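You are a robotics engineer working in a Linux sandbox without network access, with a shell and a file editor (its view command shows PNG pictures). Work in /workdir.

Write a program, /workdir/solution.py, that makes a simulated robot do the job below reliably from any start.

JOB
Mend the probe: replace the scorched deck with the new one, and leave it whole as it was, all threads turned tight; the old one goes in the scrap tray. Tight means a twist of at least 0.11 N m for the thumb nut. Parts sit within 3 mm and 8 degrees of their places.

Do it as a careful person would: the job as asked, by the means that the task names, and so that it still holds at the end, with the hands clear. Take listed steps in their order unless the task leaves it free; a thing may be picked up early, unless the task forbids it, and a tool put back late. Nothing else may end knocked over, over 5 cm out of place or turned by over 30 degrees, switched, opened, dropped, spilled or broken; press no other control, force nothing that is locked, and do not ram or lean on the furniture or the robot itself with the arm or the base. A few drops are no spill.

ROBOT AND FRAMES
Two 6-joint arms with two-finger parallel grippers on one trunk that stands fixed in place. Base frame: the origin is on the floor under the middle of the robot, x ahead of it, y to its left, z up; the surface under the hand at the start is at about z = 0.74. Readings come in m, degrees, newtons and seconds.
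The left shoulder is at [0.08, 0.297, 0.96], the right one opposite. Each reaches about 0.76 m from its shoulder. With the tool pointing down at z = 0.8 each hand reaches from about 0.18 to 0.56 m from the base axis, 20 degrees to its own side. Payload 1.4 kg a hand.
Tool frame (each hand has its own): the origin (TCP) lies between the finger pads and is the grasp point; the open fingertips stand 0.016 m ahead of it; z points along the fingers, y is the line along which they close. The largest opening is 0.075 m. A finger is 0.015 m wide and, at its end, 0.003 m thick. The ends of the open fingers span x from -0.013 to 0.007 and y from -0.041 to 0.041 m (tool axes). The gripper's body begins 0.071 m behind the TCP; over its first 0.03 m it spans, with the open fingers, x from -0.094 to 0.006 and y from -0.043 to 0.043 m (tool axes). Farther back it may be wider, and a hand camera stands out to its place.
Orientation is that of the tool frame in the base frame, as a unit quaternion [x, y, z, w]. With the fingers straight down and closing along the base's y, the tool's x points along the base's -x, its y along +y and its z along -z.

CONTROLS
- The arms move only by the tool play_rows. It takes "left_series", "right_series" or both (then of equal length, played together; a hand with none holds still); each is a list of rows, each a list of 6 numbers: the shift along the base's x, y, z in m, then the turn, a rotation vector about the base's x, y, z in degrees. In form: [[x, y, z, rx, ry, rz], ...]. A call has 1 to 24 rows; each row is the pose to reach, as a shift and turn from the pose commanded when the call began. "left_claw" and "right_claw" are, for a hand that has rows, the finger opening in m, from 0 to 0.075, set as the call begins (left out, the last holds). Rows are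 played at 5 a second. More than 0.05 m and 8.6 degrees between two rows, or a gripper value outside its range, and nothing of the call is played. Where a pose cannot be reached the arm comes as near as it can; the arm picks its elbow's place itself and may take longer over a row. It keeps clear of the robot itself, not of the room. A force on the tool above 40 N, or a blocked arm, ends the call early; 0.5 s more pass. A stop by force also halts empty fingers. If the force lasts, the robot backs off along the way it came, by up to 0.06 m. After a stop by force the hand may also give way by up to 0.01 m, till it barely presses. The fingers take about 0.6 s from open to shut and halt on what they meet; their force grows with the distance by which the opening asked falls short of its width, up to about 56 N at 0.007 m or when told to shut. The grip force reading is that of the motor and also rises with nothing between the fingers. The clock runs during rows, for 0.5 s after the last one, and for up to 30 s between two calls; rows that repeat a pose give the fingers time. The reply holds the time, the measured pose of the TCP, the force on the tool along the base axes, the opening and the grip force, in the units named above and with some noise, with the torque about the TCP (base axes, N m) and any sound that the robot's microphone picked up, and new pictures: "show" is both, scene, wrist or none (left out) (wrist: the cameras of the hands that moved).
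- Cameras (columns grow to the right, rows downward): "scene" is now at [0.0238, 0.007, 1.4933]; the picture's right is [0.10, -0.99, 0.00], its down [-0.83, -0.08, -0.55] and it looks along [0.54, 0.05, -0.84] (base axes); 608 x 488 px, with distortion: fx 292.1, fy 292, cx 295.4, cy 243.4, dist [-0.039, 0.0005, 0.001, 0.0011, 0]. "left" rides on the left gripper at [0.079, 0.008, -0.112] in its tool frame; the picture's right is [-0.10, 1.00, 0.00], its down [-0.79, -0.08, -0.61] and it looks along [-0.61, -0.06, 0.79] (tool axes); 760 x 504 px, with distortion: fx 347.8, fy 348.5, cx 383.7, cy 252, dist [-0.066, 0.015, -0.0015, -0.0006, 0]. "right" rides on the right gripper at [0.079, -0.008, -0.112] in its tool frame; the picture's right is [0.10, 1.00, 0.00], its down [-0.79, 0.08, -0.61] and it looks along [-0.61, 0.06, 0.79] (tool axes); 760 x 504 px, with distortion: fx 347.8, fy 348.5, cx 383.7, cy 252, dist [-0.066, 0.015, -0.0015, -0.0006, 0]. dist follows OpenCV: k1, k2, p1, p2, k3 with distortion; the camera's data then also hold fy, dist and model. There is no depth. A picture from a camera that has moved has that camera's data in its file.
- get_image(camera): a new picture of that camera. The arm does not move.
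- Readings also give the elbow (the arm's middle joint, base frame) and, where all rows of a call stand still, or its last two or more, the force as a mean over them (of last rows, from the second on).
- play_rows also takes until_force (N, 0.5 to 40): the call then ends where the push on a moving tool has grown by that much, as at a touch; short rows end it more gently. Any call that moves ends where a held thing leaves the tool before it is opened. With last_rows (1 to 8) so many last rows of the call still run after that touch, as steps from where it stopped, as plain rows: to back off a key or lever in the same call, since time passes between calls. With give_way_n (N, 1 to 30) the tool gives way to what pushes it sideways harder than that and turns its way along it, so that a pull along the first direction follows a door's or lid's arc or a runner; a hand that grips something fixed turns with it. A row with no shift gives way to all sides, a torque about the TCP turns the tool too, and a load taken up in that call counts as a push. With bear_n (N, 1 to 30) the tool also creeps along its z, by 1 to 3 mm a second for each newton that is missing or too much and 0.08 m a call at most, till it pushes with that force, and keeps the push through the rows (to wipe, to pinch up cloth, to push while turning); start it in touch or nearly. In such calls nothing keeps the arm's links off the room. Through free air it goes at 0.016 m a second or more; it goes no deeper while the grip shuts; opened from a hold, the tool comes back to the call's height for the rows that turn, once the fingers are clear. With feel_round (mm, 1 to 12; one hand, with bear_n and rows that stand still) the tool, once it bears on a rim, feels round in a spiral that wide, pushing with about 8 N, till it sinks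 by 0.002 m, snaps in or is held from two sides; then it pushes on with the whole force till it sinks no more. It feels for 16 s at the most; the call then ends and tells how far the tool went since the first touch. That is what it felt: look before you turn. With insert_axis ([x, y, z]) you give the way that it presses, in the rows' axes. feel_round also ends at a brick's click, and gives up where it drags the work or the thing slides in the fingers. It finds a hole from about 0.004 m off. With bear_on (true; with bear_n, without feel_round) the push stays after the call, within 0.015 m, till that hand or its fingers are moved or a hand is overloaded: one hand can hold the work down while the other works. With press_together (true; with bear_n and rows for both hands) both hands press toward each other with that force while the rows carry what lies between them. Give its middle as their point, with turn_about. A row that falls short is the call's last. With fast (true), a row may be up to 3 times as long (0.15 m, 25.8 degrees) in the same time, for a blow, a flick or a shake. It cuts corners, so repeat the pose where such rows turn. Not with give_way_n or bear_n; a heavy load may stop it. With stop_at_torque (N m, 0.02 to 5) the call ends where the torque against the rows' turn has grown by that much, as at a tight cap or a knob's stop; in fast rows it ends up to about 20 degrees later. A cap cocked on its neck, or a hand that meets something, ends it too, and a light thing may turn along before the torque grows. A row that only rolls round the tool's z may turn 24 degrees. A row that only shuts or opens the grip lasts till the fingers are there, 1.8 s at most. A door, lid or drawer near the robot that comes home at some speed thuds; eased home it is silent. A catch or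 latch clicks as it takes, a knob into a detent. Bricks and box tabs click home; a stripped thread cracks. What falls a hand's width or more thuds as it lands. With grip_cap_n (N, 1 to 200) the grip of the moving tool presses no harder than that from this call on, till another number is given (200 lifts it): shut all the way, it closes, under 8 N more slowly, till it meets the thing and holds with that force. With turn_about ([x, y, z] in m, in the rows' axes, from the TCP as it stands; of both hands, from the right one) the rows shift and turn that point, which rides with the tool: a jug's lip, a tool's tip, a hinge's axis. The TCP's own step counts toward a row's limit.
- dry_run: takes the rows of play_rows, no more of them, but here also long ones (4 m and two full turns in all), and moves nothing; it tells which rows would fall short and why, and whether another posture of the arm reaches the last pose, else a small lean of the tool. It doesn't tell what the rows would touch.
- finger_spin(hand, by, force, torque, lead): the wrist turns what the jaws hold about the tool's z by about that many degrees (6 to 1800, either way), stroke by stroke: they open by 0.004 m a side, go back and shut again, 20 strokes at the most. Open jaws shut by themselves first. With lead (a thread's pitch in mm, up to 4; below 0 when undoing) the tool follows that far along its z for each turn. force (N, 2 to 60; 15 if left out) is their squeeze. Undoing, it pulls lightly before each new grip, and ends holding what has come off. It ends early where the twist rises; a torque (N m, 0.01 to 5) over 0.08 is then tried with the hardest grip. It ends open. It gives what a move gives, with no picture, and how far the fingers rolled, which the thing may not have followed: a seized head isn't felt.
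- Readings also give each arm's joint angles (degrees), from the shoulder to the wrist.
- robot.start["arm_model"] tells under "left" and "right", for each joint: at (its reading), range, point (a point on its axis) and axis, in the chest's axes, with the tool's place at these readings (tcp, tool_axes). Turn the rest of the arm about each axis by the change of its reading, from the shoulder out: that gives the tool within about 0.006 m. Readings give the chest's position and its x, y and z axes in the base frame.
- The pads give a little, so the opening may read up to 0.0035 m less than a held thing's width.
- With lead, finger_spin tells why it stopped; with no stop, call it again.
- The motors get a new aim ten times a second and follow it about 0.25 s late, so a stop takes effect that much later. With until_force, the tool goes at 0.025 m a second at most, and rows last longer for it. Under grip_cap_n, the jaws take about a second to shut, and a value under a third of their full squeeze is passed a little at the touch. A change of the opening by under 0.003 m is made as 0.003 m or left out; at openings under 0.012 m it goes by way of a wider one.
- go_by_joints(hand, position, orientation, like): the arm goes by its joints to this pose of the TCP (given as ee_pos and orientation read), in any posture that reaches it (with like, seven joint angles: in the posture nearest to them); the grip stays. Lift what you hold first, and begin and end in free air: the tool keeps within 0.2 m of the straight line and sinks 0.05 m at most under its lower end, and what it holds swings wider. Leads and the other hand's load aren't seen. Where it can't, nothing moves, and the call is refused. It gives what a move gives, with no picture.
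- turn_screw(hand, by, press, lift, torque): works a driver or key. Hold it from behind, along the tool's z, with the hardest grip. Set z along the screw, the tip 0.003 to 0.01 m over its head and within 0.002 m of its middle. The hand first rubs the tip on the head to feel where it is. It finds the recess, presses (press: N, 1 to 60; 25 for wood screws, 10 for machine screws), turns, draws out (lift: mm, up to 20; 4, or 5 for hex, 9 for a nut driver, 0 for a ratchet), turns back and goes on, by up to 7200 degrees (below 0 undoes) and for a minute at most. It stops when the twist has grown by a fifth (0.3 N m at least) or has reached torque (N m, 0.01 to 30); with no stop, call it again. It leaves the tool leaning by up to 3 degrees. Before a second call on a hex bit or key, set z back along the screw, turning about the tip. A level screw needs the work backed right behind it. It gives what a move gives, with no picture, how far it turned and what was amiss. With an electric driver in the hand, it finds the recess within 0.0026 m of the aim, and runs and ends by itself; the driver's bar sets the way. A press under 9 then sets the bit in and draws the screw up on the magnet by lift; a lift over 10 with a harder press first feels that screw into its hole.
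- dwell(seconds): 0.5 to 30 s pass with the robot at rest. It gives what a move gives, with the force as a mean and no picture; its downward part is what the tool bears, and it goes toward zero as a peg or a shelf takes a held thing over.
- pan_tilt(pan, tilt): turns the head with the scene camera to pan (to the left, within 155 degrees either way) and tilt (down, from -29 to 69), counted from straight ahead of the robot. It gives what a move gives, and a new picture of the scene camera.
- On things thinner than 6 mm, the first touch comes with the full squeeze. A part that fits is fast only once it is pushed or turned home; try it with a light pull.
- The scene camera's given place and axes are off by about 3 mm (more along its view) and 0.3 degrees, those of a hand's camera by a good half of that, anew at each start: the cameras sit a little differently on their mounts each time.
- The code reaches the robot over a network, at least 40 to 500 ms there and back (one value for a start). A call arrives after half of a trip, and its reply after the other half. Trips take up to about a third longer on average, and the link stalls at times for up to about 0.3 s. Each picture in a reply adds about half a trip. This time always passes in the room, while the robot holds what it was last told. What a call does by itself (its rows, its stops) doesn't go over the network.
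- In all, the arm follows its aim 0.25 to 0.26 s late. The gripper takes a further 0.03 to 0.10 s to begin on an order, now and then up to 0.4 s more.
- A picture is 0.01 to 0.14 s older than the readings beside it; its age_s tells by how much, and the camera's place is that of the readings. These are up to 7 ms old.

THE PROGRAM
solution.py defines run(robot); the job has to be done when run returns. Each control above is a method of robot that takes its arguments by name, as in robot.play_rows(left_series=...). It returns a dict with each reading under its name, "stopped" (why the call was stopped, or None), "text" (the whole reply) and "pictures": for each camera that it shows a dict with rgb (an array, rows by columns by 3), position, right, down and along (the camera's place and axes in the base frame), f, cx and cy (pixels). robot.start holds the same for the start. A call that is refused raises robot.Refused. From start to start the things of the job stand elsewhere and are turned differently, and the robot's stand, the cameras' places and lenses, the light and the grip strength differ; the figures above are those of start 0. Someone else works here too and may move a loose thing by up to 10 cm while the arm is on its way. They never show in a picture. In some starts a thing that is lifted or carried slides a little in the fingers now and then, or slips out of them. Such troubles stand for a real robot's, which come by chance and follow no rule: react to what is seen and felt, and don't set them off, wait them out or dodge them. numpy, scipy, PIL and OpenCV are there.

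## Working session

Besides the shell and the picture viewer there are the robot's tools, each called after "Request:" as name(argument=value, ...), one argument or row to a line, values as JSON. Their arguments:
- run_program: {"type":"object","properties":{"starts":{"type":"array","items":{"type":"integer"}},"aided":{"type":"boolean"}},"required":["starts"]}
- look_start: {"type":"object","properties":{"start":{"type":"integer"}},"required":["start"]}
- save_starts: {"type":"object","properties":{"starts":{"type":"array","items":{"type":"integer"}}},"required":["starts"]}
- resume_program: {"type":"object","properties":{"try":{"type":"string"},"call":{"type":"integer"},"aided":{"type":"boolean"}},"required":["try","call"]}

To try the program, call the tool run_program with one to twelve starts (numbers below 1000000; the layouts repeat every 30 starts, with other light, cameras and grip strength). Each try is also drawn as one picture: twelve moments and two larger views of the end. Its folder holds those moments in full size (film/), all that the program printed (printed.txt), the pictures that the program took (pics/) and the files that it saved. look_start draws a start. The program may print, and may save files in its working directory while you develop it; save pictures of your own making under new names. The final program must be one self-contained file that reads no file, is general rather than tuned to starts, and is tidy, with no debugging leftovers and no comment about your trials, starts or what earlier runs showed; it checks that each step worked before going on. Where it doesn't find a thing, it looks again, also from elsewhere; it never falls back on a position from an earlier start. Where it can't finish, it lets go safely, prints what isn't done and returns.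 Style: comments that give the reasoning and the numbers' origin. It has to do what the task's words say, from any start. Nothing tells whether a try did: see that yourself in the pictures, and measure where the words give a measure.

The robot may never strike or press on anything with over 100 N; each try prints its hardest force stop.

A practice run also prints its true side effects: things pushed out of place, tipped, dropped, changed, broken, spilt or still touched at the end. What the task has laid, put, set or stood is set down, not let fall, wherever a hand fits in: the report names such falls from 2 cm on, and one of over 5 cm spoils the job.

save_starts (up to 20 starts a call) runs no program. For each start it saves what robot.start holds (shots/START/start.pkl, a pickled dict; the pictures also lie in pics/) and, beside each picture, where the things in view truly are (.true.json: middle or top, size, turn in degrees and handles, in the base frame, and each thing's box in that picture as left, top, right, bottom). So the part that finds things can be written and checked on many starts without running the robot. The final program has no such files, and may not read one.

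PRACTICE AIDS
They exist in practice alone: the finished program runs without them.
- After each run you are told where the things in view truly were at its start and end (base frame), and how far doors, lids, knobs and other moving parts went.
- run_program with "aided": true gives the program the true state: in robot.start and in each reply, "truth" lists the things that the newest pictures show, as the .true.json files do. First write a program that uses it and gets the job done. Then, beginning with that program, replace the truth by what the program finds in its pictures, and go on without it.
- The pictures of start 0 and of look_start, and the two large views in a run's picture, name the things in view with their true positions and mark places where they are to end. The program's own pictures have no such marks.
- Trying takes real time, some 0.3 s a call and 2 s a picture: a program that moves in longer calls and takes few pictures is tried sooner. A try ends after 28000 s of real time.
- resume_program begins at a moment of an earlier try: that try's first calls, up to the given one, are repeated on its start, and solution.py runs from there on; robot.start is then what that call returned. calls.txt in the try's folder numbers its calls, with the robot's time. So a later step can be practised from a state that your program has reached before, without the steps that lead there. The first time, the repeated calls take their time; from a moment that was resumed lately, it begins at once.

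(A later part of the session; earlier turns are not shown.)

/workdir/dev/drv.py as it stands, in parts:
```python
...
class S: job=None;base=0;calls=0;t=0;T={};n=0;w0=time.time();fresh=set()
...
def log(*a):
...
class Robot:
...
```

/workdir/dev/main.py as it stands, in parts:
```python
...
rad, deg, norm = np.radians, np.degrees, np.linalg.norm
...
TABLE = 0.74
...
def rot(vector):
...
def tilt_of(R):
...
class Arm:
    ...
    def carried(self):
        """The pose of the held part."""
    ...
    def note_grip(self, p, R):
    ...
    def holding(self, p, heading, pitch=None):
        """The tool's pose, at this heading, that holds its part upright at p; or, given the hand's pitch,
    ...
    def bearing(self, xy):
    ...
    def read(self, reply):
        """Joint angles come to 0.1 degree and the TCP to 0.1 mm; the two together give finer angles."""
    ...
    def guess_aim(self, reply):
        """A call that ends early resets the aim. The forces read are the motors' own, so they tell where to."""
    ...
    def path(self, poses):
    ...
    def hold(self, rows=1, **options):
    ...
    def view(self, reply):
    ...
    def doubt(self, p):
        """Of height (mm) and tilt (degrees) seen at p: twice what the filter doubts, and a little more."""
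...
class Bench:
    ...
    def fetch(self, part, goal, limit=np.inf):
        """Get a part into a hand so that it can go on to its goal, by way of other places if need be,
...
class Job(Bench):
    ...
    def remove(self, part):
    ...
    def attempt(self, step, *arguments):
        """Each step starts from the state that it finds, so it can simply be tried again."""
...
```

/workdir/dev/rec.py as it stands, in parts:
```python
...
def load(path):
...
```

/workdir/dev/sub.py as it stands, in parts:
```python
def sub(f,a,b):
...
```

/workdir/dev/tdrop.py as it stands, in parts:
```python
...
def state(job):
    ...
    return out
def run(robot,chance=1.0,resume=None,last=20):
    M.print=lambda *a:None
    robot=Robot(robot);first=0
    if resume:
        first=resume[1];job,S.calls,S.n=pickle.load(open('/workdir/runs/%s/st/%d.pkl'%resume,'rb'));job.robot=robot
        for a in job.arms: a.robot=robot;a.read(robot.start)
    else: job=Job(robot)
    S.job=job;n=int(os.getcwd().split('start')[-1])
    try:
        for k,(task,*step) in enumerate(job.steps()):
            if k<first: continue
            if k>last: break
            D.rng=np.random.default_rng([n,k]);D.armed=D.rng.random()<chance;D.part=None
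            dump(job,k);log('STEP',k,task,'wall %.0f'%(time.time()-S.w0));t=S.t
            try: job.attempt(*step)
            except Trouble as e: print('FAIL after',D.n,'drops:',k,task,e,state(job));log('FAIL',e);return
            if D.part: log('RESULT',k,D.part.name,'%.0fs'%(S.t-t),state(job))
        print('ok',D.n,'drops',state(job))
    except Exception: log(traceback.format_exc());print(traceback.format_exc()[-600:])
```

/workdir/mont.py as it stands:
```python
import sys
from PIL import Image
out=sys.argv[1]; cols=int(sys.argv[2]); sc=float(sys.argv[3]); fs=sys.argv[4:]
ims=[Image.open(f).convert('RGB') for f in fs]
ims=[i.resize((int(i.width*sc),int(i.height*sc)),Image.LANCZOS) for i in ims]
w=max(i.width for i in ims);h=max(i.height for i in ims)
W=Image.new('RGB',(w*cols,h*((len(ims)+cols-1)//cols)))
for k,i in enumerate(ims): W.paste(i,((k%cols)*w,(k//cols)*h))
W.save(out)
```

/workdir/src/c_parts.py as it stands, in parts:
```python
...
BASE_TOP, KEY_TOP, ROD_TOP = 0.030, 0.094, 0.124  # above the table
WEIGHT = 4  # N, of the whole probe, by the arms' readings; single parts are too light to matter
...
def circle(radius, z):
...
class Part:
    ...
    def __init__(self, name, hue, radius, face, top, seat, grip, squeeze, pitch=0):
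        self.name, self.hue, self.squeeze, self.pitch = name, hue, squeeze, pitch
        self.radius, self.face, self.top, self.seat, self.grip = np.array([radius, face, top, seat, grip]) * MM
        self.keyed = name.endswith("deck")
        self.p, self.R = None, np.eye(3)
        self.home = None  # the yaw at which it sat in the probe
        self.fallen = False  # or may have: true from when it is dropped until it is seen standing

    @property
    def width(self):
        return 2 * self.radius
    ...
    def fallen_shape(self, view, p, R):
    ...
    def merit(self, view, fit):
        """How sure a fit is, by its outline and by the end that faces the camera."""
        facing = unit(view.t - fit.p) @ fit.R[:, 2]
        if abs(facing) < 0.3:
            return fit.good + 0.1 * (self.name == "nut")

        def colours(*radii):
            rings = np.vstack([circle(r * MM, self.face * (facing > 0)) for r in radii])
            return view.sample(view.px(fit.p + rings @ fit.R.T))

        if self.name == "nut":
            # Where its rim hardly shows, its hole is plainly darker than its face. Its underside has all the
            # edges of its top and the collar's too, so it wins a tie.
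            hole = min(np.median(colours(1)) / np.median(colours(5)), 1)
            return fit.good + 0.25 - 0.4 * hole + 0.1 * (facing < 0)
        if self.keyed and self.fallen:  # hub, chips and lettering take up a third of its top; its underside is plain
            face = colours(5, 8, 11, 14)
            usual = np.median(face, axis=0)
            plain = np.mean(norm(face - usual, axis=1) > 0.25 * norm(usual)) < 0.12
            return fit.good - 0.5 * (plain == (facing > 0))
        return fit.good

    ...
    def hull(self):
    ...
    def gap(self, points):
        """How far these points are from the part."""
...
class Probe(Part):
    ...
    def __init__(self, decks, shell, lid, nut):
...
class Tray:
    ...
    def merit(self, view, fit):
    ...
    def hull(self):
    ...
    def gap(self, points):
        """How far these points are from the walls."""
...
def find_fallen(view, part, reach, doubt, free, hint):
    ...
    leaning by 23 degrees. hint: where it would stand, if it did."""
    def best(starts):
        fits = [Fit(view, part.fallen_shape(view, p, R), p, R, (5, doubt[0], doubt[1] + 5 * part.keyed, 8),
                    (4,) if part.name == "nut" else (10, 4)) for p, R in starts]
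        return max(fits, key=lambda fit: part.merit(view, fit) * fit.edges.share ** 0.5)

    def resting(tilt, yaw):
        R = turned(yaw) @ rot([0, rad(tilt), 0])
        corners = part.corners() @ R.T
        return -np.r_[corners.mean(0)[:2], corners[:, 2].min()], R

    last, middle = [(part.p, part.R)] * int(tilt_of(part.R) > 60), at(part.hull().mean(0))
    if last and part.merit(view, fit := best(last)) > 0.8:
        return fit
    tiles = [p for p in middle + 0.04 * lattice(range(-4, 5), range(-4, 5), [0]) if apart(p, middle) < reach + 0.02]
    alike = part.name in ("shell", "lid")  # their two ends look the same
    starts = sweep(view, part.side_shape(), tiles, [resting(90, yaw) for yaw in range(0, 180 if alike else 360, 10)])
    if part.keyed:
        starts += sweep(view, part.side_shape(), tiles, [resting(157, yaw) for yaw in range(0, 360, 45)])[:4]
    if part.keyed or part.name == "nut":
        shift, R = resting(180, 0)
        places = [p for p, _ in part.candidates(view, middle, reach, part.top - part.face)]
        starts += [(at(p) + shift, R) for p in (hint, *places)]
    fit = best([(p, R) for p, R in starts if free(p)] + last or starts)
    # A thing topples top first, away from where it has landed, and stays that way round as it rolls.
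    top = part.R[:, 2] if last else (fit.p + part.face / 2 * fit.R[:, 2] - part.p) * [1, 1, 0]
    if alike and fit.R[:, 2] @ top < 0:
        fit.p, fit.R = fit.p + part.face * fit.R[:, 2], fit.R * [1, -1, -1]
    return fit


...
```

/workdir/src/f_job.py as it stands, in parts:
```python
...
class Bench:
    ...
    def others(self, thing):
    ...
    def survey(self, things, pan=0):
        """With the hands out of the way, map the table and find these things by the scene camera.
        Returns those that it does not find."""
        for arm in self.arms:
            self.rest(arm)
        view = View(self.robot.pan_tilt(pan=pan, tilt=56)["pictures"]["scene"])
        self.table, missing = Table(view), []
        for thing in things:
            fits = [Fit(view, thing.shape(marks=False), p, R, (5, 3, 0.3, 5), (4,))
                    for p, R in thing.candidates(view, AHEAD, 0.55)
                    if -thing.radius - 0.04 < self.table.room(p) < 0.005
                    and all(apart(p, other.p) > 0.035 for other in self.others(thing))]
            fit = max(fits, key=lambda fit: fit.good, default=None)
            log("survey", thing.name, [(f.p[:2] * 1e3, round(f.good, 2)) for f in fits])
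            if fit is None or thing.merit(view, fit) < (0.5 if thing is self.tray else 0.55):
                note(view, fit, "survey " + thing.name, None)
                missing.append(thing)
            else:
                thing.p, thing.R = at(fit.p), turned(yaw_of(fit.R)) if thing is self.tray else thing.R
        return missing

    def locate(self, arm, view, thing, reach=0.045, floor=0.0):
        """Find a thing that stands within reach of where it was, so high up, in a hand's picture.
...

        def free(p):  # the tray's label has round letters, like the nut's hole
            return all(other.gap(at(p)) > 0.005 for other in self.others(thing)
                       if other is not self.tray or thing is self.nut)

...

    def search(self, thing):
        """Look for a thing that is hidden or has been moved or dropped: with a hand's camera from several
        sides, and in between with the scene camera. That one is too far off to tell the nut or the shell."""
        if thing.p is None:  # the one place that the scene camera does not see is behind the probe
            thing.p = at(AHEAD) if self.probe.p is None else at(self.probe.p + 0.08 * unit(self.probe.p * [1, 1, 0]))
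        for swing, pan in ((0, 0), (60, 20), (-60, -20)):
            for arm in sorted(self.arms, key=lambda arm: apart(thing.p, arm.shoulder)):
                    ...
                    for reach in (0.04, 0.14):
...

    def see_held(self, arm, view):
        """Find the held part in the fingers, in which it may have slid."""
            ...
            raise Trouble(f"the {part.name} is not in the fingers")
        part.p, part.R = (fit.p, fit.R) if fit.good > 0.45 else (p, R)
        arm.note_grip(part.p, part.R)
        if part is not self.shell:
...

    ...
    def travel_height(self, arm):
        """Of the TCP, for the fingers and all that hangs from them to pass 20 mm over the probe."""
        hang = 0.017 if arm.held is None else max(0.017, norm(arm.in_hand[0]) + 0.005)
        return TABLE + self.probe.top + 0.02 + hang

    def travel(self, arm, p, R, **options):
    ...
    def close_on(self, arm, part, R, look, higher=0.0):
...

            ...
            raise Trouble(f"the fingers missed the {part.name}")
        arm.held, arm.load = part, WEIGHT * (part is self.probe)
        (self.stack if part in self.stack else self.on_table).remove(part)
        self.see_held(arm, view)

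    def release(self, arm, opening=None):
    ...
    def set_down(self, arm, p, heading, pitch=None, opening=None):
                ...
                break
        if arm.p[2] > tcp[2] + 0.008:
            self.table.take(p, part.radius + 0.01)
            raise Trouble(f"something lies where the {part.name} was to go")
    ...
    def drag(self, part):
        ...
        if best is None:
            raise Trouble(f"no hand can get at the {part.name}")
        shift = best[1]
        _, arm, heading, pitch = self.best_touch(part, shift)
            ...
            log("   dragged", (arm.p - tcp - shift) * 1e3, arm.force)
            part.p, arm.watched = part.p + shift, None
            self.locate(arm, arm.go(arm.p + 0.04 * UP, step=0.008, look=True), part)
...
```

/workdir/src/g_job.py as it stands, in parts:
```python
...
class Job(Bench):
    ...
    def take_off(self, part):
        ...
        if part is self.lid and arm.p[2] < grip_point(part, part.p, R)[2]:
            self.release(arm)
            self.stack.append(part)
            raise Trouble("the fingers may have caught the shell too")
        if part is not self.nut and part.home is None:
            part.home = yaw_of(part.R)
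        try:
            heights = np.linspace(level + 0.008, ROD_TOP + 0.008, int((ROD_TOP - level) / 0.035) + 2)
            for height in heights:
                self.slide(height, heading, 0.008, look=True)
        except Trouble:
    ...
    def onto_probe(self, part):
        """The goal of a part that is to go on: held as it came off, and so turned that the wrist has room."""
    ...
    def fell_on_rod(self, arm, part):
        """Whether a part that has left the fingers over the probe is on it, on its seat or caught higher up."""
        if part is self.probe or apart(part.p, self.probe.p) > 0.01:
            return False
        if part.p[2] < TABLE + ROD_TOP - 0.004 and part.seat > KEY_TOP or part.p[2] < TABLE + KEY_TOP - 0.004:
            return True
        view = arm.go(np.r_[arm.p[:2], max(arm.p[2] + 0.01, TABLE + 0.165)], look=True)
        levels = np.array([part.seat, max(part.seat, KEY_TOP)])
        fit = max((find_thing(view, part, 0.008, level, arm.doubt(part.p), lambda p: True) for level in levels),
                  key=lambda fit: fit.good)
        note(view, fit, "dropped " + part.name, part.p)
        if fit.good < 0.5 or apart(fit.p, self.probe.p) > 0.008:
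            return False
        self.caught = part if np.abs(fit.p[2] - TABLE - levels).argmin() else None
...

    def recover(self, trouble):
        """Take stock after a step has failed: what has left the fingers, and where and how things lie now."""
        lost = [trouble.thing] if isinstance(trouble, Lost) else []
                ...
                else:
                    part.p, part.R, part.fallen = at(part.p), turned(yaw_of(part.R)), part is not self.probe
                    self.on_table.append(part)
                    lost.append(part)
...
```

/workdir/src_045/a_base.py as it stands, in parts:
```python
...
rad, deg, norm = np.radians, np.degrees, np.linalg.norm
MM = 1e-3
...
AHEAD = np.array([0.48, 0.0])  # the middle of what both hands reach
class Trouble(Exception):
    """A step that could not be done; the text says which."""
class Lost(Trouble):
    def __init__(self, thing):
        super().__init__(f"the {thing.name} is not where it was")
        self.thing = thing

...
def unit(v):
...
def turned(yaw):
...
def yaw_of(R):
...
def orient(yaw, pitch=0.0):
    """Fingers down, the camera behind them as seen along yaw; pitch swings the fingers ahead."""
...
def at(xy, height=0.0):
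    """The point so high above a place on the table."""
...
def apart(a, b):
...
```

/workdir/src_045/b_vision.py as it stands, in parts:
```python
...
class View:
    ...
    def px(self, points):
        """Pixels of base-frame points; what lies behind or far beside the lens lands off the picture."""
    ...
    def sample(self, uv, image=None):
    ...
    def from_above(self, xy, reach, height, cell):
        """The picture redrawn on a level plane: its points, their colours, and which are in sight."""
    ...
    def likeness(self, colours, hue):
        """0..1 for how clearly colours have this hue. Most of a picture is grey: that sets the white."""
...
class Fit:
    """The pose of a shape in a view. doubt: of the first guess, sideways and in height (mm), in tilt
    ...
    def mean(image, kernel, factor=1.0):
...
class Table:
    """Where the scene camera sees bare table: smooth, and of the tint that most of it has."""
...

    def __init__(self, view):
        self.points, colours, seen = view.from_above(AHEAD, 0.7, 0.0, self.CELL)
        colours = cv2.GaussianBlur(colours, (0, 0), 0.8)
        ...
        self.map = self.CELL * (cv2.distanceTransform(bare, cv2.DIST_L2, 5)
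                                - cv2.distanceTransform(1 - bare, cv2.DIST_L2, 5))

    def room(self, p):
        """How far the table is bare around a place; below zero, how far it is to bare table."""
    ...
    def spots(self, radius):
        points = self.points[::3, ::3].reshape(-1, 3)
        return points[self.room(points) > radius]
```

View /tmp/m.png

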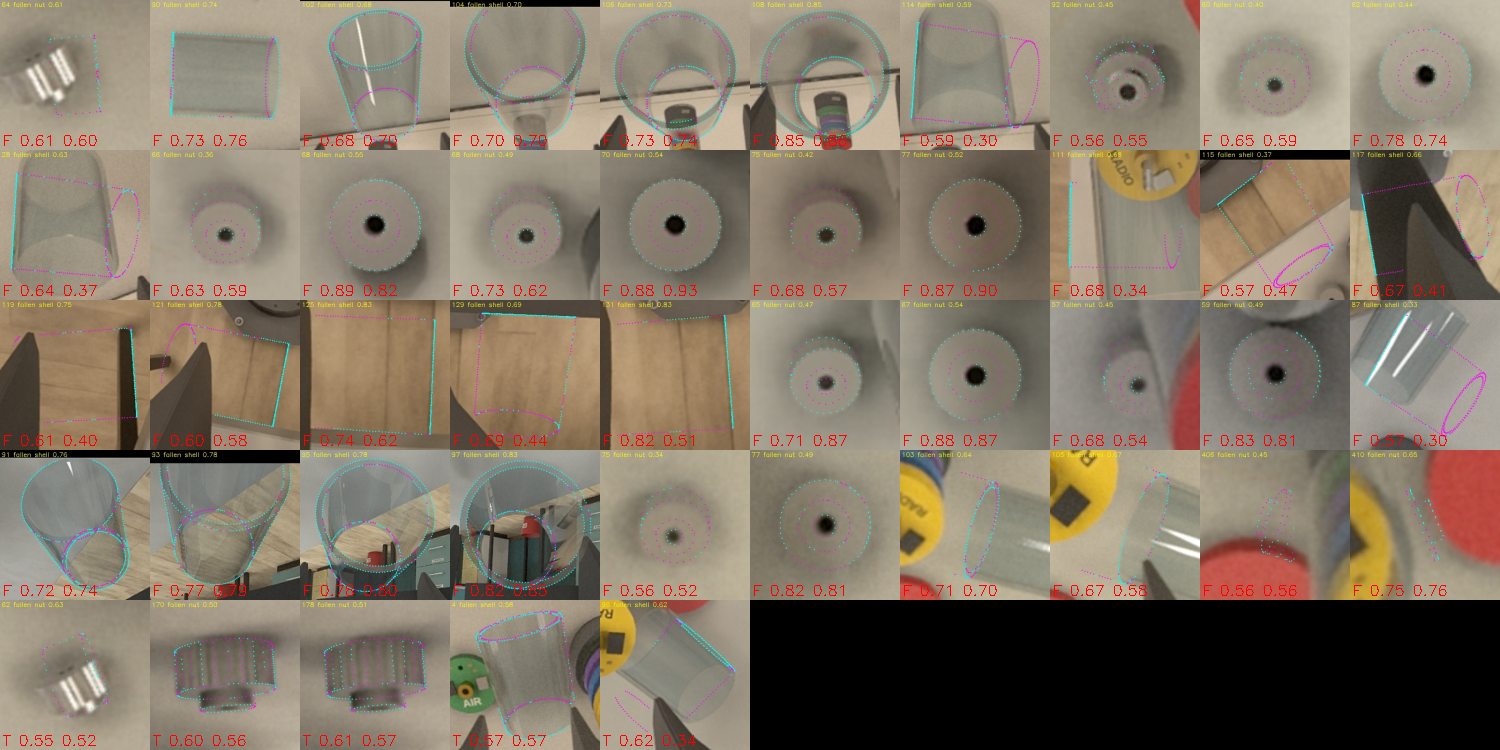

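```bash
cd /workdir && cp -r src src_048 && PYTHONPATH=dev:$PYTHONPATH python3 - <<'E'
from sub import sub
sub('src/a_base.py','''    def __init__(self, thing):
        super().__init__(f"the {thing.name} is not where it was")
''','''    def __init__(self, thing, how="is not where it was"):
        super().__init__(f"the {thing.name} {how}")
''')
# table: strays
sub('src/b_vision.py','''    def __init__(self, view):
        self.points, colours, seen = view.from_above(AHEAD''','''    def __init__(self, view, earlier):
        self.points, colours, seen = view.from_above(AHEAD''')
sub('src/b_vision.py','''                                - cv2.distanceTransform(1 - bare, cv2.DIST_L2, 5))
''','''                                - cv2.distanceTransform(1 - bare, cv2.DIST_L2, 5))
        self.eye, self.once_bare = view.t, (self.map > 0.01) | (earlier is not None and earlier.once_bare)
''')
sub('src/b_vision.py','''        return points[self.room(points) > radius]
''','''        return points[self.room(points) > radius]

    def strays(self, known):
        """The places where something covers what was bare table, and is none of the known things."""
        cells, places = self.points[(self.map < 0) & self.once_bare], []
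        for thing in known:
            cells = cells[thing.gap(np.linspace(cells, cells + 0.2 * (self.eye - cells), 12)).min(0) > 0.012]
        near = apart(cells[:, None], cells) < 0.06
        while near.sum(1).max(initial=0) > 8:  # the nut covers about twice as many cells
            patch = near[near.sum(1).argmax()]
            places.append(cells[patch].mean(0))
            near = near & ~patch
        return places
''')
# parts
sub('src/c_parts.py','''        self.fallen = False  # or may have: true from when it is dropped until it is seen standing
''','''        self.fallen = False  # or may have: true from when it is dropped until it is seen standing
        self.landed = None  # where it came down, until it is touched again
        self.seen = True  # in the fingers, at the last look
''')
sub('src/c_parts.py','''        """How sure a fit is, by its outline and by the end that faces the camera."""
        facing = unit(view.t - fit.p) @ fit.R[:, 2]
        if abs(facing) < 0.3:
            return fit.good + 0.1 * (self.name == "nut")

        def colours(*radii):
            rings = np.vstack([circle(r * MM, self.face * (facing > 0)) for r in radii])
            return view.sample(view.px(fit.p + rings @ fit.R.T))

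        if self.name == "nut":
''','''        """How sure a fit is, by its outline, its colour and the end that faces the camera."""
        facing = unit(view.t - fit.p) @ fit.R[:, 2]

        def colours(*radii, z=self.face * (facing > 0)):
            return view.sample(view.px(fit.p + np.vstack([circle(r * MM, z) for r in radii]) @ fit.R.T))

        if self.fallen and self.hue is not None and view.likeness(colours(20, z=self.face / 2), self.hue).mean() < 0.2:
            return fit.good - 0.3  # then only a very good outline will do, as under soot
        if abs(facing) < 0.3:
            return fit.good + 0.1 * (self.name == "nut")
        if self.name == "nut":
''')
sub('src/c_parts.py','''    def best(starts):
        fits = [Fit(view, part.fallen_shape(view, p, R), p, R, (5, doubt[0], doubt[1] + 5 * part.keyed, 8),
                    (4,) if part.name == "nut" else (10, 4)) for p, R in starts]
        return max(fits, key=lambda fit: part.merit(view, fit) * fit.edges.share ** 0.5)
''','''    def fitted(p, R):
        fit = Fit(view, part.fallen_shape(view, p, R), p, R, (5, doubt[0], doubt[1] + 5 * part.keyed, 8),
                  (4,) if part.name == "nut" else (10, 4))
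        if fit.good and part.name != "nut":  # a rim seen edge-on counts once, or any straight edge would pass for it
            uv = fit.edges.uv
            fit.good = np.average(fit.edges.met, weights=1 / (norm(uv[:, None] - uv, axis=-1) < 5).sum(1))
        return fit

    def best(starts):
        return max((fitted(p, R) for p, R in starts), key=lambda fit: part.merit(view, fit) * fit.edges.share ** 0.5)
''')
sub('src/c_parts.py','''    fit = best([(p, R) for p, R in starts if free(p)] + last or starts)
    # A thing topples top first, away from where it has landed, and stays that way round as it rolls.
    top = part.R[:, 2] if last else (fit.p + part.face / 2 * fit.R[:, 2] - part.p) * [1, 1, 0]
''','''    fit = best([(p, R) for p, R in starts if free(p + part.face / 2 * R[:, 2], part.face / 4)] + last or starts)
    # A thing topples top first, away from where it has landed, and stays that way round as it rolls.
    top = part.R[:, 2] if part.landed is None else at(fit.p + part.face / 2 * fit.R[:, 2]) - part.landed
''')
# bench
sub('src/f_job.py','self.table, missing = Table(view), []','self.table, missing = Table(view, self.table), []')
sub('src/f_job.py','''        def free(p):  # the tray's label has round letters, like the nut's hole
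            return all(other.gap(at(p)) > 0.005 for other in self.others(thing)''','''        def free(p, margin=0.005):  # the tray's label has round letters, like the nut's hole
            return all(other.gap(at(p)) > margin for other in self.others(thing)''')
s=open('src/f_job.py').read()
a=s.index('    def search(self, thing):');b=s.index('    def see_held(')
s=s[:a]+'''    def look_for(self, thing, swing):
        """Whether the nearer free hand's camera, swung so far, finds a thing around where it is thought to be."""
        for arm in sorted(self.arms, key=lambda arm: apart(thing.p, arm.shoulder)):
            # From 0.06 m before it and 0.19 m up, the picture takes in 0.13 m all round it.
            yaw = arm.bearing(thing.p) + swing
            pitch = np.clip(250 * (apart(thing.p, arm.shoulder) - 0.38), 0, 25)
            p, R = at(thing.p - turned(yaw) @ [0.06 + 0.006 * pitch, 0, 0], 0.19), orient(yaw, pitch)
            if arm.held is None and arm.reach(p, R) is not None:
                view, arm.watched = self.travel(arm, p, R, opening=0.075, look=True), None
                for reach in (0.04, 0.14):
                    with suppress(Lost):
                        self.locate(arm, view, thing, reach)
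                        return True
                break
        return False

    def search(self, thing):
        """Look for a thing that is hidden or has been moved or dropped: with a hand's camera from several sides,
        and in between with the scene camera. That one is too far off to tell the nut, the shell or a part that
        has fallen over, but it shows where something new lies."""
        if thing.p is None:  # the one place that the scene camera does not see is behind the probe
            thing.p = at(AHEAD) if self.probe.p is None else at(self.probe.p + 0.08 * unit(self.probe.p * [1, 1, 0]))
        for swing, pan in ((0, 0), (60, 20), (-60, -20)):
            if self.look_for(thing, swing):
                return
            last, coloured = (thing.p, thing.R), [thing] * (thing.hue is not None and not thing.fallen)
            if self.survey(coloured, pan) != coloured:
                return
            places = sorted(self.table.strays(self.others(thing)), key=partial(apart, thing.p))
            log("STRAYS", [p[:2] * 1e3 for p in places])
            for p in places[:3]:
                thing.p, thing.R = p, turned(yaw_of(thing.R))
                if self.look_for(thing, swing):
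                    return
            thing.p, thing.R = last
        thing.fallen = thing not in (self.tray, self.probe)
        raise Lost(thing, "is nowhere to be seen on the table")

'''+s[b:]
open('src/f_job.py','w').write(s)
sub('src/f_job.py','''        part.p, part.R = (fit.p, fit.R) if fit.good > 0.45 else (p, R)
''','''        part.seen = fit.good > 0.45
        part.p, part.R = (fit.p, fit.R) if part.seen else (p, R)
''')
sub('src/f_job.py','''        if arm.p[2] > tcp[2] + 0.008:
            self.table.take''','''        if arm.p[2] > tcp[2] + 0.008 and part.seen:  # one that was not seen may have slid down in the fingers
            self.table.take''')
sub('src/f_job.py','''        arm.held, arm.load = part, WEIGHT * (part is self.probe)
''','''        arm.held, arm.load, part.landed = part, WEIGHT * (part is self.probe), None
''')
sub('src/f_job.py','''            raise Trouble(f"no hand can get at the {part.name}")
        shift''','''            raise Lost(part, "lies where no hand can get at it")
        shift''')
sub('src/f_job.py','part.p, arm.watched = part.p + shift, None','part.p, part.landed, arm.watched = part.p + shift, None, None')
sub('src/g_job.py','''                    part.p, part.R, part.fallen = at(part.p), turned(yaw_of(part.R)), part is not self.probe
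''','''                    part.p = part.landed = at(part.p)
                    part.R, part.fallen = turned(yaw_of(part.R)), part is not self.probe
''')
E
grep -n "Lost" src/*.py | cut -c1-140
```

```text
src/a_base.py:37:class Lost(Trouble):
src/f_job.py:77:            raise Lost(thing)
src/f_job.py:103:                    with suppress(Lost):
src/f_job.py:129:        raise Lost(thing, "is nowhere to be seen on the table")
src/f_job.py:293:            raise Lost(part, "lies where no hand can get at it")
src/g_job.py:94:            raise Lost(probe)
src/g_job.py:272:            raise Lost(self.probe)
src/g_job.py:447:            raise Lost(tray)  # out of reach as last seen: look again
src/g_job.py:485:        lost = [trouble.thing] if isinstance(trouble, Lost) else []
```

```bash
cd /workdir && PYTHONPATH=dev:$PYTHONPATH python3 - <<'E'
from sub import sub
sub('src/f_job.py','''            last, coloured = (thing.p, thing.R), [thing] * (thing.hue is not None and not thing.fallen)
            if self.survey(coloured, pan) != coloured:
                return
            places = sorted(self.table.strays(self.others(thing)), key=partial(apart, thing.p))
''','''            last = thing.p, thing.R
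            if not self.survey([thing], pan) and (not thing.fallen or self.look_for(thing, swing)):
                return
            places = sorted(self.table.strays(self.others(thing)), key=partial(apart, last[0]))
''')
sub('src/f_job.py','''                    if -thing.radius - 0.04 < self.table.room(p) < 0.005
''','''                    if thing.hue is not None and -thing.radius - 0.04 < self.table.room(p) < 0.005
''')
sub('src/f_job.py','''        Returns those that it does not find."""''','''        Returns those that it does not find; it is too far off to tell the nut or the shell."""''')
sub('src/f_job.py','''        and in between with the scene camera. That one is too far off to tell the nut, the shell or a part that
        has fallen over, but it shows where something new lies."""''','''        and in between with the scene camera, which at least shows where something new lies."""''')
sub('dev/tdrop.py','''def run(robot,chance=1.0,resume=None,last=20):''','''def after_drop(robot,run,k,last):
    """resume just after the drop of step k"""
    import re
    M.print=lambda *a:None
    robot=Robot(robot);job,S.calls,S.n=pickle.load(open('/workdir/runs/%s/st/%d.pkl'%(run,k),'rb'));job.robot=robot;S.job=job
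    for a in job.arms: a.robot=robot;a.guess_aim(robot.start);a.watched=None
    if not hasattr(job.table,'once_bare'): job.table.once_bare=job.table.map>.01
    parts={p.name:p for p in (job.new,job.old,job.shell,job.lid,job.nut,job.probe,*job.decks)}
    for p in parts.values(): p.__dict__.setdefault('landed',None);p.__dict__.setdefault('seen',True)
    text=open('/workdir/runs/%s/log.txt'%run).read().split('STEP %d '%k)[1]
    m=re.search(r'DROP ([a-z ]+) \\[([^\\]]*)\\]',text);part=parts[m[1]];p=np.array(m[2].split(),float)/1e3
    (job.stack if part in job.stack else job.on_table).remove(part)
    if part.keyed and part.home is None: part.home=0.0
    arm=job.worker;arm.held=part;arm.note_grip(p,np.eye(3));part.p=p
    try:
        job.attempt(job.recover,Trouble('x'));print('recovered',part.name,part.p,part in job.stack,state(job))
    except Trouble as e: print('FAIL',e)
    except Exception: log(traceback.format_exc());print(traceback.format_exc()[-600:])
def run(robot,chance=1.0,resume=None,last=20):''')
E
./build.sh; sed -n 124,127p runs/048_start3001/calls.txt; cat > solution.py <<'E'
import sys,os; sys.path.insert(0,'/workdir/dev'); import tdrop
def run(robot):
    n=int(os.getcwd().split('start')[-1])
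    tdrop.after_drop(robot,'048_start%d'%n,{3000:8,3001:8,3002:8,3003:11,3004:9,3005:8}[n],0)
E
```

```text
124 277.1 s play_rows
125 278.3 s play_rows
126 283.9 s play_rows
127 285.5 s dwell
```

Request:
resume_program(
  try="048_start3001",
  call=126,
  aided=true,
)

```text
start 3001: the program ran to its end; ended at 362 s after 38 calls; force stops 0; side effects: none; picture: runs/049_start3001/film.png
truly, at the start (base frame, m): probe base middle [0.52, 0.193, 0.802], turned -100.0 degrees; new deck middle [0.492, 0.113, 0.749], turned 103.0 degrees; camera deck middle [0.52, 0.193, 0.797], turned -100.0 degrees; compass deck middle [0.52, 0.193, 0.815], turned -100.0 degrees; radio deck middle [0.52, 0.193, 0.833], turned -100.0 degrees; probe shell middle [0.52, 0.193, 0.806], turned -100.0 degrees; probe lid middle [0.52, 0.193, 0.847], turned -100.0 degrees; thumb nut middle [0.52, 0.193, 0.859], turned -100.0 degrees; scorched deck middle [0.52, 0.193, 0.779], turned -100.0 degrees; scrap tray top [0.55, -0.04, 0.744], turned -90.0 degrees; main spar middle [0.54, 0.447, 0.759], turned 0.0 degrees; rear spar middle [0.54, 0.483, 0.758], turned 0.0 degrees; spar rest middle [0.54, 0.465, 0.747], turned 0.0 degrees; servo rib middle [0.468, 0.544, 0.761], turned -90.0 degrees; scrap tray middle [0.55, -0.04, 0.752], turned -90.0 degrees; wing rib middle [0.467, 0.597, 0.76], turned -90.0 degrees
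truly, at the end (base frame, m): 
recovered shell [0.35 0.   0.74] False []
```

Request:
resume_program(
  try="048_start3003",
  call=173,
  aided=true,
)

```text
start 3003: the program ran to its end; ended at 399 s after 9 calls; force stops 0; side effects: none; picture: runs/050_start3003/film.png
truly, at the start (base frame, m): probe base middle [0.484, 0.186, 0.802], turned -134.0 degrees; new deck middle [0.36, -0.079, 0.749], turned 55.0 degrees; camera deck middle [0.484, 0.186, 0.797], turned -134.0 degrees; compass deck middle [0.484, 0.186, 0.815], turned -134.0 degrees; radio deck middle [0.484, 0.186, 0.833], turned -134.0 degrees; probe shell middle [0.484, 0.186, 0.806], turned -134.0 degrees; probe lid middle [0.484, 0.186, 0.847], turned -134.0 degrees; thumb nut middle [0.484, 0.186, 0.859], turned -134.0 degrees; scorched deck middle [0.484, 0.186, 0.779], turned -134.0 degrees; scrap tray top [0.55, -0.09, 0.744], turned -90.0 degrees; scrap tray middle [0.55, -0.09, 0.752], turned -90.0 degrees; main spar middle [0.54, 0.397, 0.759], turned 0.0 degrees; rear spar middle [0.54, 0.433, 0.758], turned 0.0 degrees; servo rib middle [0.468, 0.494, 0.761], turned -90.0 degrees; spar rest middle [0.54, 0.415, 0.747], turned 0.0 degrees; wing rib middle [0.467, 0.547, 0.76], turned -90.0 degrees
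truly, at the end (base frame, m): probe base middle [0.334, 0.229, 0.802], turned -134.0 degrees; new deck middle [0.364, 0.025, 0.749], turned 63.0 degrees; camera deck middle [0.558, 0.367, 0.749], turned 29.0 degrees; compass deck middle [0.3, 0.135, 0.749], turned -150.0 degrees; radio deck middle [0.491, 0.253, 0.749], turned 49.0 degrees; probe shell middle [0.382, 0.171, 0.776], turned -139.0 degrees; probe lid middle [0.309, 0.342, 0.745], turned -109.0 degrees; thumb nut middle [0.34, 0.177, 0.747], turned 134.0 degrees; scorched deck middle [0.334, 0.229, 0.779], turned -133.0 degrees; scrap tray top [0.55, -0.09, 0.744], turned -90.0 degrees; main spar middle [0.54, 0.398, 0.759], turned 0.0 degrees; spar rest middle [0.54, 0.415, 0.747], turned 0.0 degrees; rear spar middle [0.54, 0.433, 0.758], turned 0.0 degrees; servo rib middle [0.468, 0.494, 0.761], turned -90.0 degrees; wing rib middle [0.467, 0.547, 0.76], turned -90.0 degrees; rib holder middle [0.472, 0.555, 0.748], turned -90.0 degrees
recovered camera deck [0.56 0.36 0.74] False []
```

Request:
resume_program(
  try="048_start3004",
  call=147,
  aided=true,
)

```text
start 3004: the program ran to its end; ended at 412 s after 10 calls; force stops 0; side effects: none; picture: runs/051_start3004/film.png
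truly, at the start (base frame, m): probe base middle [0.494, 0.092, 0.802], turned -41.0 degrees; new deck middle [0.502, 0.2, 0.749], turned -144.0 degrees; camera deck middle [0.494, 0.092, 0.797], turned -41.0 degrees; compass deck middle [0.494, 0.092, 0.815], turned -41.0 degrees; radio deck middle [0.494, 0.092, 0.833], turned -41.0 degrees; probe shell middle [0.494, 0.092, 0.806], turned -41.0 degrees; probe lid middle [0.494, 0.092, 0.847], turned -41.0 degrees; thumb nut middle [0.494, 0.092, 0.859], turned -41.0 degrees; scorched deck middle [0.494, 0.092, 0.779], turned -41.0 degrees; scrap tray top [0.46, -0.069, 0.744], turned -82.0 degrees; scrap tray middle [0.46, -0.069, 0.752], turned -82.0 degrees; main spar middle [0.64, 0.397, 0.759], turned 0.0 degrees; rear spar middle [0.64, 0.433, 0.758], turned 0.0 degrees; servo rib middle [0.568, 0.494, 0.761], turned -90.0 degrees
truly, at the end (base frame, m): probe base middle [0.331, 0.198, 0.802], turned -32.0 degrees; new deck middle [0.502, 0.2, 0.749], turned -144.0 degrees; camera deck middle [0.331, 0.198, 0.797], turned -32.0 degrees; compass deck middle [0.331, 0.198, 0.815], turned -29.0 degrees; radio deck middle [0.234, 0.518, 0.749], turned 15.0 degrees; probe shell middle [0.294, -0.039, 0.776], turned 85.0 degrees; probe lid middle [0.361, 0.069, 0.745], turned -38.0 degrees; thumb nut middle [0.339, 0.156, 0.747], turned 171.0 degrees; scorched deck middle [0.33, 0.198, 0.779], turned -32.0 degrees; scrap tray top [0.46, -0.069, 0.744], turned -82.0 degrees; wing rib middle [0.567, 0.547, 0.76], turned -90.0 degrees; servo rib middle [0.568, 0.494, 0.761], turned -90.0 degrees; wing rib middle [0.571, 0.584, 0.762], turned -90.0 degrees; wing rib middle [0.563, 0.621, 0.759], turned -90.0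 degrees; rib holder middle [0.572, 0.555, 0.748], turned -90.0 degrees; rear spar middle [0.64, 0.433, 0.758], turned 0.0 degrees
recovered radio deck [0.24 0.52 0.74] False [('shell', 180)]
```

```bash
cd /workdir && PYTHONPATH=dev:$PYTHONPATH python3 - <<'E'
from sub import sub
sub('src/g_job.py','''        if part is self.probe or apart(part.p, self.probe.p) > 0.01:
            return False
''','''        if part is self.probe or apart(part.p, self.probe.p) > (part.radius if part is self.shell else 0.01):
            return False
''')
sub('src/g_job.py','''        levels = np.array([part.seat, max(part.seat, KEY_TOP)])
''','''        levels, part.p = np.array([part.seat, max(part.seat, KEY_TOP)]), self.probe.p
''')
import pickle,drv
print(pickle.load(open('runs/048_start3002/st/8.pkl','rb'))[1:])
E
cat > dev/thang.py <<'E'
"""practice only: lets the shell fall beside the rod's axis"""
import sys; sys.path.insert(0,'/workdir/dev')
from drv import *
import drv
def run(robot,run,cases):
    M.print=lambda *a:None
    robot=Robot(robot);job,S.calls,S.n=pickle.load(open('/workdir/runs/%s/st/8.pkl'%run,'rb'));job.robot=robot;S.job=job
    for a in job.arms: a.robot=robot;a.read(robot.start)
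    if not hasattr(job.table,'once_bare'): job.table.once_bare=job.table.map>.01
    for p in (job.new,job.old,job.shell,job.lid,job.nut,job.probe,*job.decks): p.__dict__.setdefault('landed',None);p.__dict__.setdefault('seen',True)
    sh,arm=job.shell,job.worker
    try:
        for off,yaw in cases:
            job.attempt(lambda: job.take_off(sh) if sh in job.stack else job.fetch(sh,job.onto_probe(sh)))
            p=at(job.probe.p,0.155)+turned(yaw)[:,0]*off*MM
            job.see_held(arm,job.travel(arm,*arm.holding(p,arm.bearing(p)),look=True))
            d=arm.carried()[0]-job.probe.p
            arm.hold(3,opening=0.07);arm.hold(4,opening=0.0);arm.hold(3,look=True);t=S.T['probe shell'];c=np.array(t['centre'])-np.array(S.T['probe base']['centre'])
            line='off %d yaw %d (%s) -> tilt %s d %s z %.0f'%(off,yaw,(d[:2]*1e3).round(),t['tilt'],(c[:2]*1e3).round(),t['centre'][2]*1e3-740)
            log('DROP',line)
            try: job.attempt(job.recover,Trouble('x'));r='ok'
            except Trouble as e: r='FAIL %s'%e
            print(line,r,sh in job.stack,S.T['probe shell']['tilt']);log('RESULT',r)
            if r!='ok': return
    except Exception: log(traceback.format_exc());print(traceback.format_exc()[-600:])
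E
./build.sh; cat > solution.py <<'E'
import sys,os; sys.path.insert(0,'/workdir/dev'); import thang
def run(robot): thang.run(robot,'048_start3002',[(4,0),(7,90),(10,180),(13,270),(16,45),(19,135),(22,225)])
E
```

```text
(117, 89)
```

Request:
resume_program(
  try="048_start3002",
  call=117,
  aided=true,
)

```text
start 3002: the program ran to its end; ended at 403 s after 67 calls; force stops 0; side effects: none; picture: runs/052_start3002/film.png
truly, at the start (base frame, m): probe base middle [0.448, 0.146, 0.802], turned -61.0 degrees; new deck middle [0.73, 0.268, 0.749], turned -3.0 degrees; camera deck middle [0.448, 0.146, 0.797], turned -61.0 degrees; compass deck middle [0.448, 0.146, 0.815], turned -61.0 degrees; radio deck middle [0.448, 0.146, 0.833], turned -61.0 degrees; probe shell middle [0.448, 0.146, 0.806], turned -61.0 degrees; probe lid middle [0.448, 0.146, 0.847], turned -61.0 degrees; thumb nut middle [0.448, 0.146, 0.859], turned -61.0 degrees; scorched deck middle [0.448, 0.146, 0.779], turned -61.0 degrees; scrap tray top [0.697, 0.062, 0.744], turned 48.0 degrees
truly, at the end (base frame, m): probe base middle [0.349, 0.23, 0.802], turned -58.0 degrees; new deck middle [0.369, 0.364, 0.749], turned 13.0 degrees; camera deck middle [0.349, 0.231, 0.797], turned -57.0 degrees; compass deck middle [0.35, 0.23, 0.815], turned -57.0 degrees; radio deck middle [0.349, 0.23, 0.833], turned -57.0 degrees; probe shell middle [0.323, 0.226, 0.856], turned -61.0 degrees; probe lid middle [0.415, 0.165, 0.745], turned -66.0 degrees; thumb nut middle [0.364, 0.173, 0.747], turned -138.0 degrees; scorched deck middle [0.349, 0.23, 0.779], turned -57.0 degrees; scrap tray top [0.697, 0.062, 0.744], turned 48.0 degrees
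off 4 yaw 0 ([3. 0.]) -> tilt 0 d [-2.  0.] z 66 ok True 0
off 7 yaw 90 ([0. 5.]) -> tilt 0 d [1. 0.] z 66 ok True 0
off 10 yaw 180 ([-10.   1.]) -> tilt 39 d [-26.  -4.] z 116 FAIL the shell lies where no hand can get at it False 39
```

```bash
cd /workdir && PYTHONPATH=dev:$PYTHONPATH python3 - <<'E'
from sub import sub
sub('src/g_job.py','''        """Whether a part that has left the fingers over the probe is on it, on its seat or caught higher up."""
        if part is self.probe or apart(part.p, self.probe.p) > (part.radius if part is self.shell else 0.01):
            return False
''','''        """Whether a part that has left the fingers over the rod is on it, on its seat or caught higher up."""
''')
sub('src/g_job.py','''    def recover(self, trouble):
''','''    def note_fall(self, arm):
        """Work out where a part that has left the fingers is, or else where to start looking for it."""
        part = arm.held
        self.release(arm)
        over_rod = part is not self.probe and apart(part.p, self.probe.p) < (0.03 if part is self.shell else 0.01)
        if over_rod and self.fell_on_rod(arm, part):
            self.stack.append(part)
            return
        part.p = part.landed = at(part.p)
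        part.R, part.fallen = turned(yaw_of(part.R)), part is not self.probe
        if over_rod and part is self.shell:  # so it would hang on the rod's tip, its lower rim against the decks
            part.p, part.R = at(self.probe.p, 0.088), rot([0, rad(39), 0])
        self.on_table.append(part)

    def recover(self, trouble):
''')
sub('src/g_job.py','''                self.release(arm)
                if self.fell_on_rod(arm, part):
                    self.stack.append(part)
                else:
                    part.p = part.landed = at(part.p)
                    part.R, part.fallen = turned(yaw_of(part.R)), part is not self.probe
                    self.on_table.append(part)
                    lost.append(part)
''','''                self.note_fall(arm)
                lost += [part] * (part in self.on_table)
''')
sub('src/c_parts.py','''    last, middle = [(part.p, part.R)] * int(tilt_of(part.R) > 60), at(part.hull().mean(0))
    if last and part.merit(view, fit := best(last)) > 0.8:
        return fit
''','''    tilt, middle = tilt_of(part.R), at(part.hull().mean(0))
    yaws = [] if tilt < 30 else range(0, 360, 30) if tilt < 60 else [0]  # hanging on the rod, it may lean any way
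    last = [(part.p, turned(yaw) @ part.R) for yaw in yaws]
    if last and part.merit(view, fit := best(last)) > 0.8:
        return fit
''')
sub('src/f_job.py','''        """Of the TCP, for the fingers and all that hangs from them to pass 20 mm over the probe."""
        hang = 0.017 if arm.held is None else max(0.017, norm(arm.in_hand[0]) + 0.005)
        return TABLE + self.probe.top + 0.02 + hang
''','''        """Of the TCP, for the fingers and all that hangs from them to pass 20 mm over the tallest thing."""
        hang = 0.017 if arm.held is None else max(0.017, norm(arm.in_hand[0]) + 0.005)
        tops = [part.hull()[:, 2].max() for part in self.on_table if part.fallen]
        return max([TABLE + self.probe.top, *tops]) + 0.02 + hang
''')
E
./build.sh; cat > solution.py <<'E'
import sys,os; sys.path.insert(0,'/workdir/dev'); import thang
def run(robot): thang.run(robot,'048_start3002',[(10,180),(13,270),(16,0),(19,90),(22,225),(25,135),(12,45),(28,315)])
E
```

```text
(no output)
```

Request:
resume_program(
  try="048_start3002",
  call=117,
  aided=true,
)

```text
start 3002: the program ran to its end; ended at 345 s after 43 calls; force stops 0; side effects: none; picture: runs/053_start3002/film.png
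truly, at the start (base frame, m): probe base middle [0.448, 0.146, 0.802], turned -61.0 degrees; new deck middle [0.73, 0.268, 0.749], turned -3.0 degrees; camera deck middle [0.448, 0.146, 0.797], turned -61.0 degrees; compass deck middle [0.448, 0.146, 0.815], turned -61.0 degrees; radio deck middle [0.448, 0.146, 0.833], turned -61.0 degrees; probe shell middle [0.448, 0.146, 0.806], turned -61.0 degrees; probe lid middle [0.448, 0.146, 0.847], turned -61.0 degrees; thumb nut middle [0.448, 0.146, 0.859], turned -61.0 degrees; scorched deck middle [0.448, 0.146, 0.779], turned -61.0 degrees; scrap tray top [0.697, 0.062, 0.744], turned 48.0 degrees
truly, at the end (base frame, m): probe base middle [0.35, 0.231, 0.802], turned -58.0 degrees; new deck middle [0.369, 0.364, 0.749], turned 13.0 degrees; camera deck middle [0.349, 0.231, 0.797], turned -58.0 degrees; compass deck middle [0.35, 0.231, 0.815], turned -58.0 degrees; radio deck middle [0.349, 0.231, 0.833], turned -61.0 degrees; probe shell middle [0.324, 0.226, 0.856], turned -61.0 degrees; probe lid middle [0.415, 0.165, 0.745], turned -66.0 degrees; thumb nut middle [0.364, 0.173, 0.747], turned -138.0 degrees; scorched deck middle [0.349, 0.231, 0.779], turned -58.0 degrees; scrap tray top [0.697, 0.062, 0.744], turned 48.0 degrees; scrap tray middle [0.697, 0.062, 0.752], turned 48.0 degrees
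off 10 yaw 180 ([-9.  1.]) -> tilt 38 d [-26.  -6.] z 116 ok True 38
Traceback (most recent call last):
  File "/workdir/dev/thang.py", line 14, in run
    job.attempt(lambda: job.take_off(sh) if sh in job.stack else job.fetch(sh,job.onto_probe(sh)))
    ~~~~~~~~~~~^^^^^^^^^^^^^^^^^^^^^^^^^^^^^^^^^^^^^^^^^^^^^^^^^^^^^^^^^^^^^^^^^^^^^^^^^^^^^^^^^^^
  File "/workdir/dev/main.py", line 2039, in attempt
    raise Trouble(str(trouble))
main.Trouble: the shell is not where it was
```

```bash
cd /workdir && sed -n '/DROP/,$p' runs/053_start3002/log.txt | cut -c1-170 | head -8; n=$(grep -m1 "dropped shell" runs/053_start3002/log.txt | sed -E 's/.*#([0-9]+).*/\1/'); python3 mont.py /tmp/m.png 2 1 runs/053_start3002/v/$(printf %03d $n).jpg runs/053_start3002/v/$(printf %03d $((n+1))).jpg
```

```text
[132 304] DROP off 10 yaw 180 ([-9.  1.]) -> tilt 38 d [-26.  -6.] z 116
[135 308]     #103 dropped shell [340.6 229.9 769.8] d [-7.5 -0.2 29.8] tilt 1.0 yaw -0 good 0.51 share 1.00 | true err [ 17.   5. -34.] yaw 60 tilt 38
[135 308] RESULT ok
[135 308] OFF shell
[136 310]     #104 locate shell [343.1 230.2 767.6] d [-5.   0.1 -2.4] tilt 1.4 yaw 0 good 0.51 share 0.81 | true err [ 19.   5. -36.] yaw 60 tilt 38
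[137 311]     #105 locate shell [350.6 229.1 765. ] d [ 7.5 -1.1 -2.6] tilt 1.7 yaw -0 good 0.41 share 0.79 | true err [ 27.   4. -39.] yaw 60 tilt 38
[137 311] TROUBLE the shell is not where it was
[140 315]     #106 locate probe [348.4 231.  740.4] d [0.3 0.9 0.4] tilt 0.2 yaw -0 good 0.65 share 0.89 | true err [-2. -0.  0.] yaw 58 tilt 0
```

View /tmp/m.png

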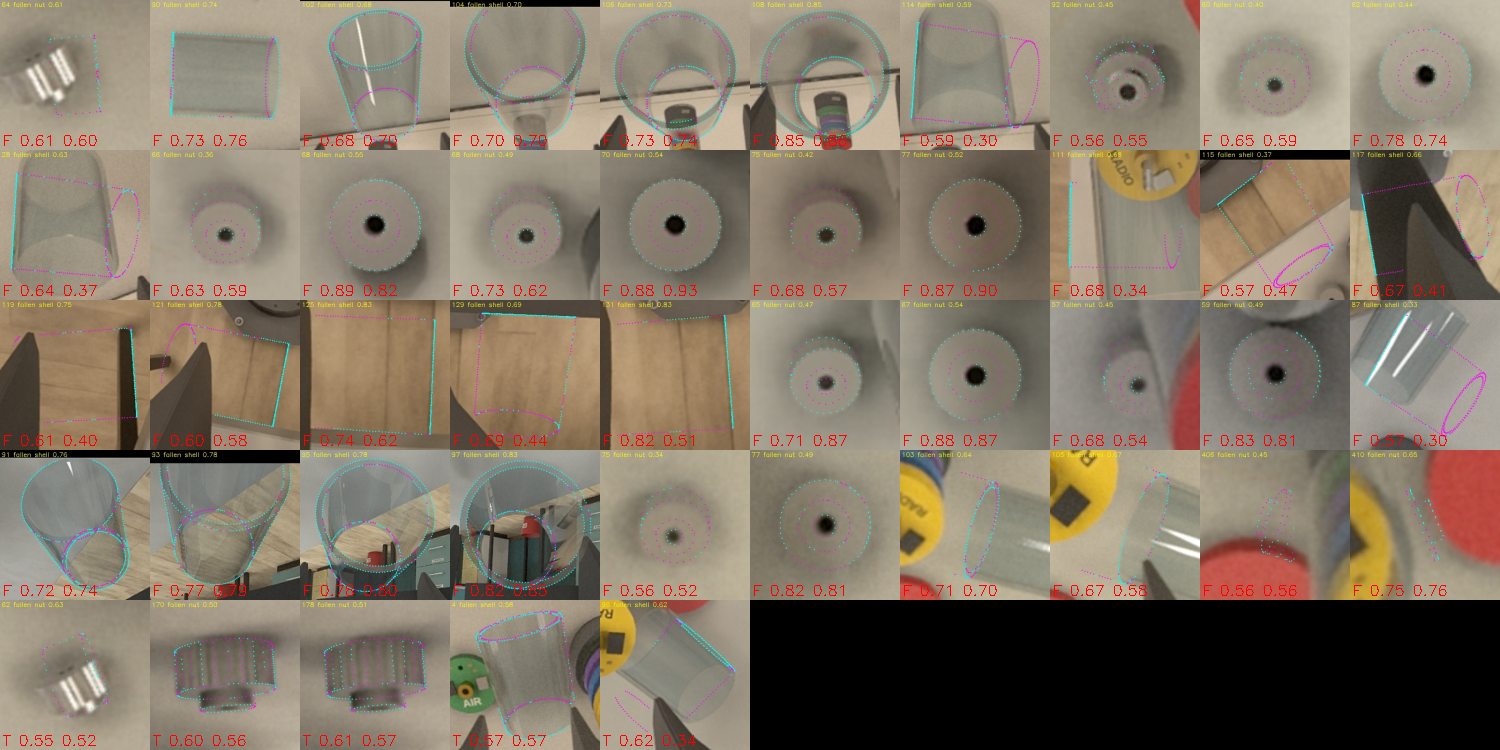

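```bash
cd /workdir && grep -h "dropped " runs/*/log.txt | grep "#" | sed -E 's/.*dropped ([a-z ]+) \[ *[0-9.]+ +[-0-9.]+ +([0-9.]+) *\].*good ([0-9.]+).*tilt ([0-9]+)$/\1 z \2 good \3 tilt \4/' | cut -c1-100 | sort | tr '\n' ';'; echo; python3 - <<'E'
import glob,re,numpy as np
G=[]
for f in glob.glob('/workdir/runs/0[34]*/log.txt'):
    L=open(f).read().split('\n')
    for i,l in enumerate(L):
        if 'OFF shell' in l:
            m=re.search(r'locate shell.*good ([0-9.]+)',L[i+1])
            if m: G.append(float(m[1]))
print(len(G),np.percentile(G,[0,5,25,50]))
E
```

```text
camera deck z 787.9 good 0.85 tilt 0;camera deck z 793.6 good 0.64 tilt 69;compass deck z 804.6 good 0.36 tilt 0;lid z 833.3 good 0.74 tilt 0;new deck z 771.4 good 0.79 tilt 0;nut z 851.3 good 0.73 tilt 180;nut z 860. good 0.42 tilt 180;shell z 769.4 good 0.40 tilt 39;shell z 769.6 good 0.72 tilt 0;shell z 769.8 good 0.51 tilt 38;shell z 770. good 0.71 tilt 0;shell z 770.3 good 0.68 tilt 0;
34 [0.61 0.68 0.73 0.75]
```

```bash
cd /workdir && PYTHONPATH=dev:$PYTHONPATH python3 - <<'E'
from sub import sub
sub('src/g_job.py','''        if fit.good < 0.5 or apart(fit.p, self.probe.p) > 0.008:
''','''        if fit.good < 0.57 or apart(fit.p, self.probe.p) > 0.006:  # the probe's other rims alone give up to 0.5
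''')
E
./build.sh
```

```text
(no output)
```

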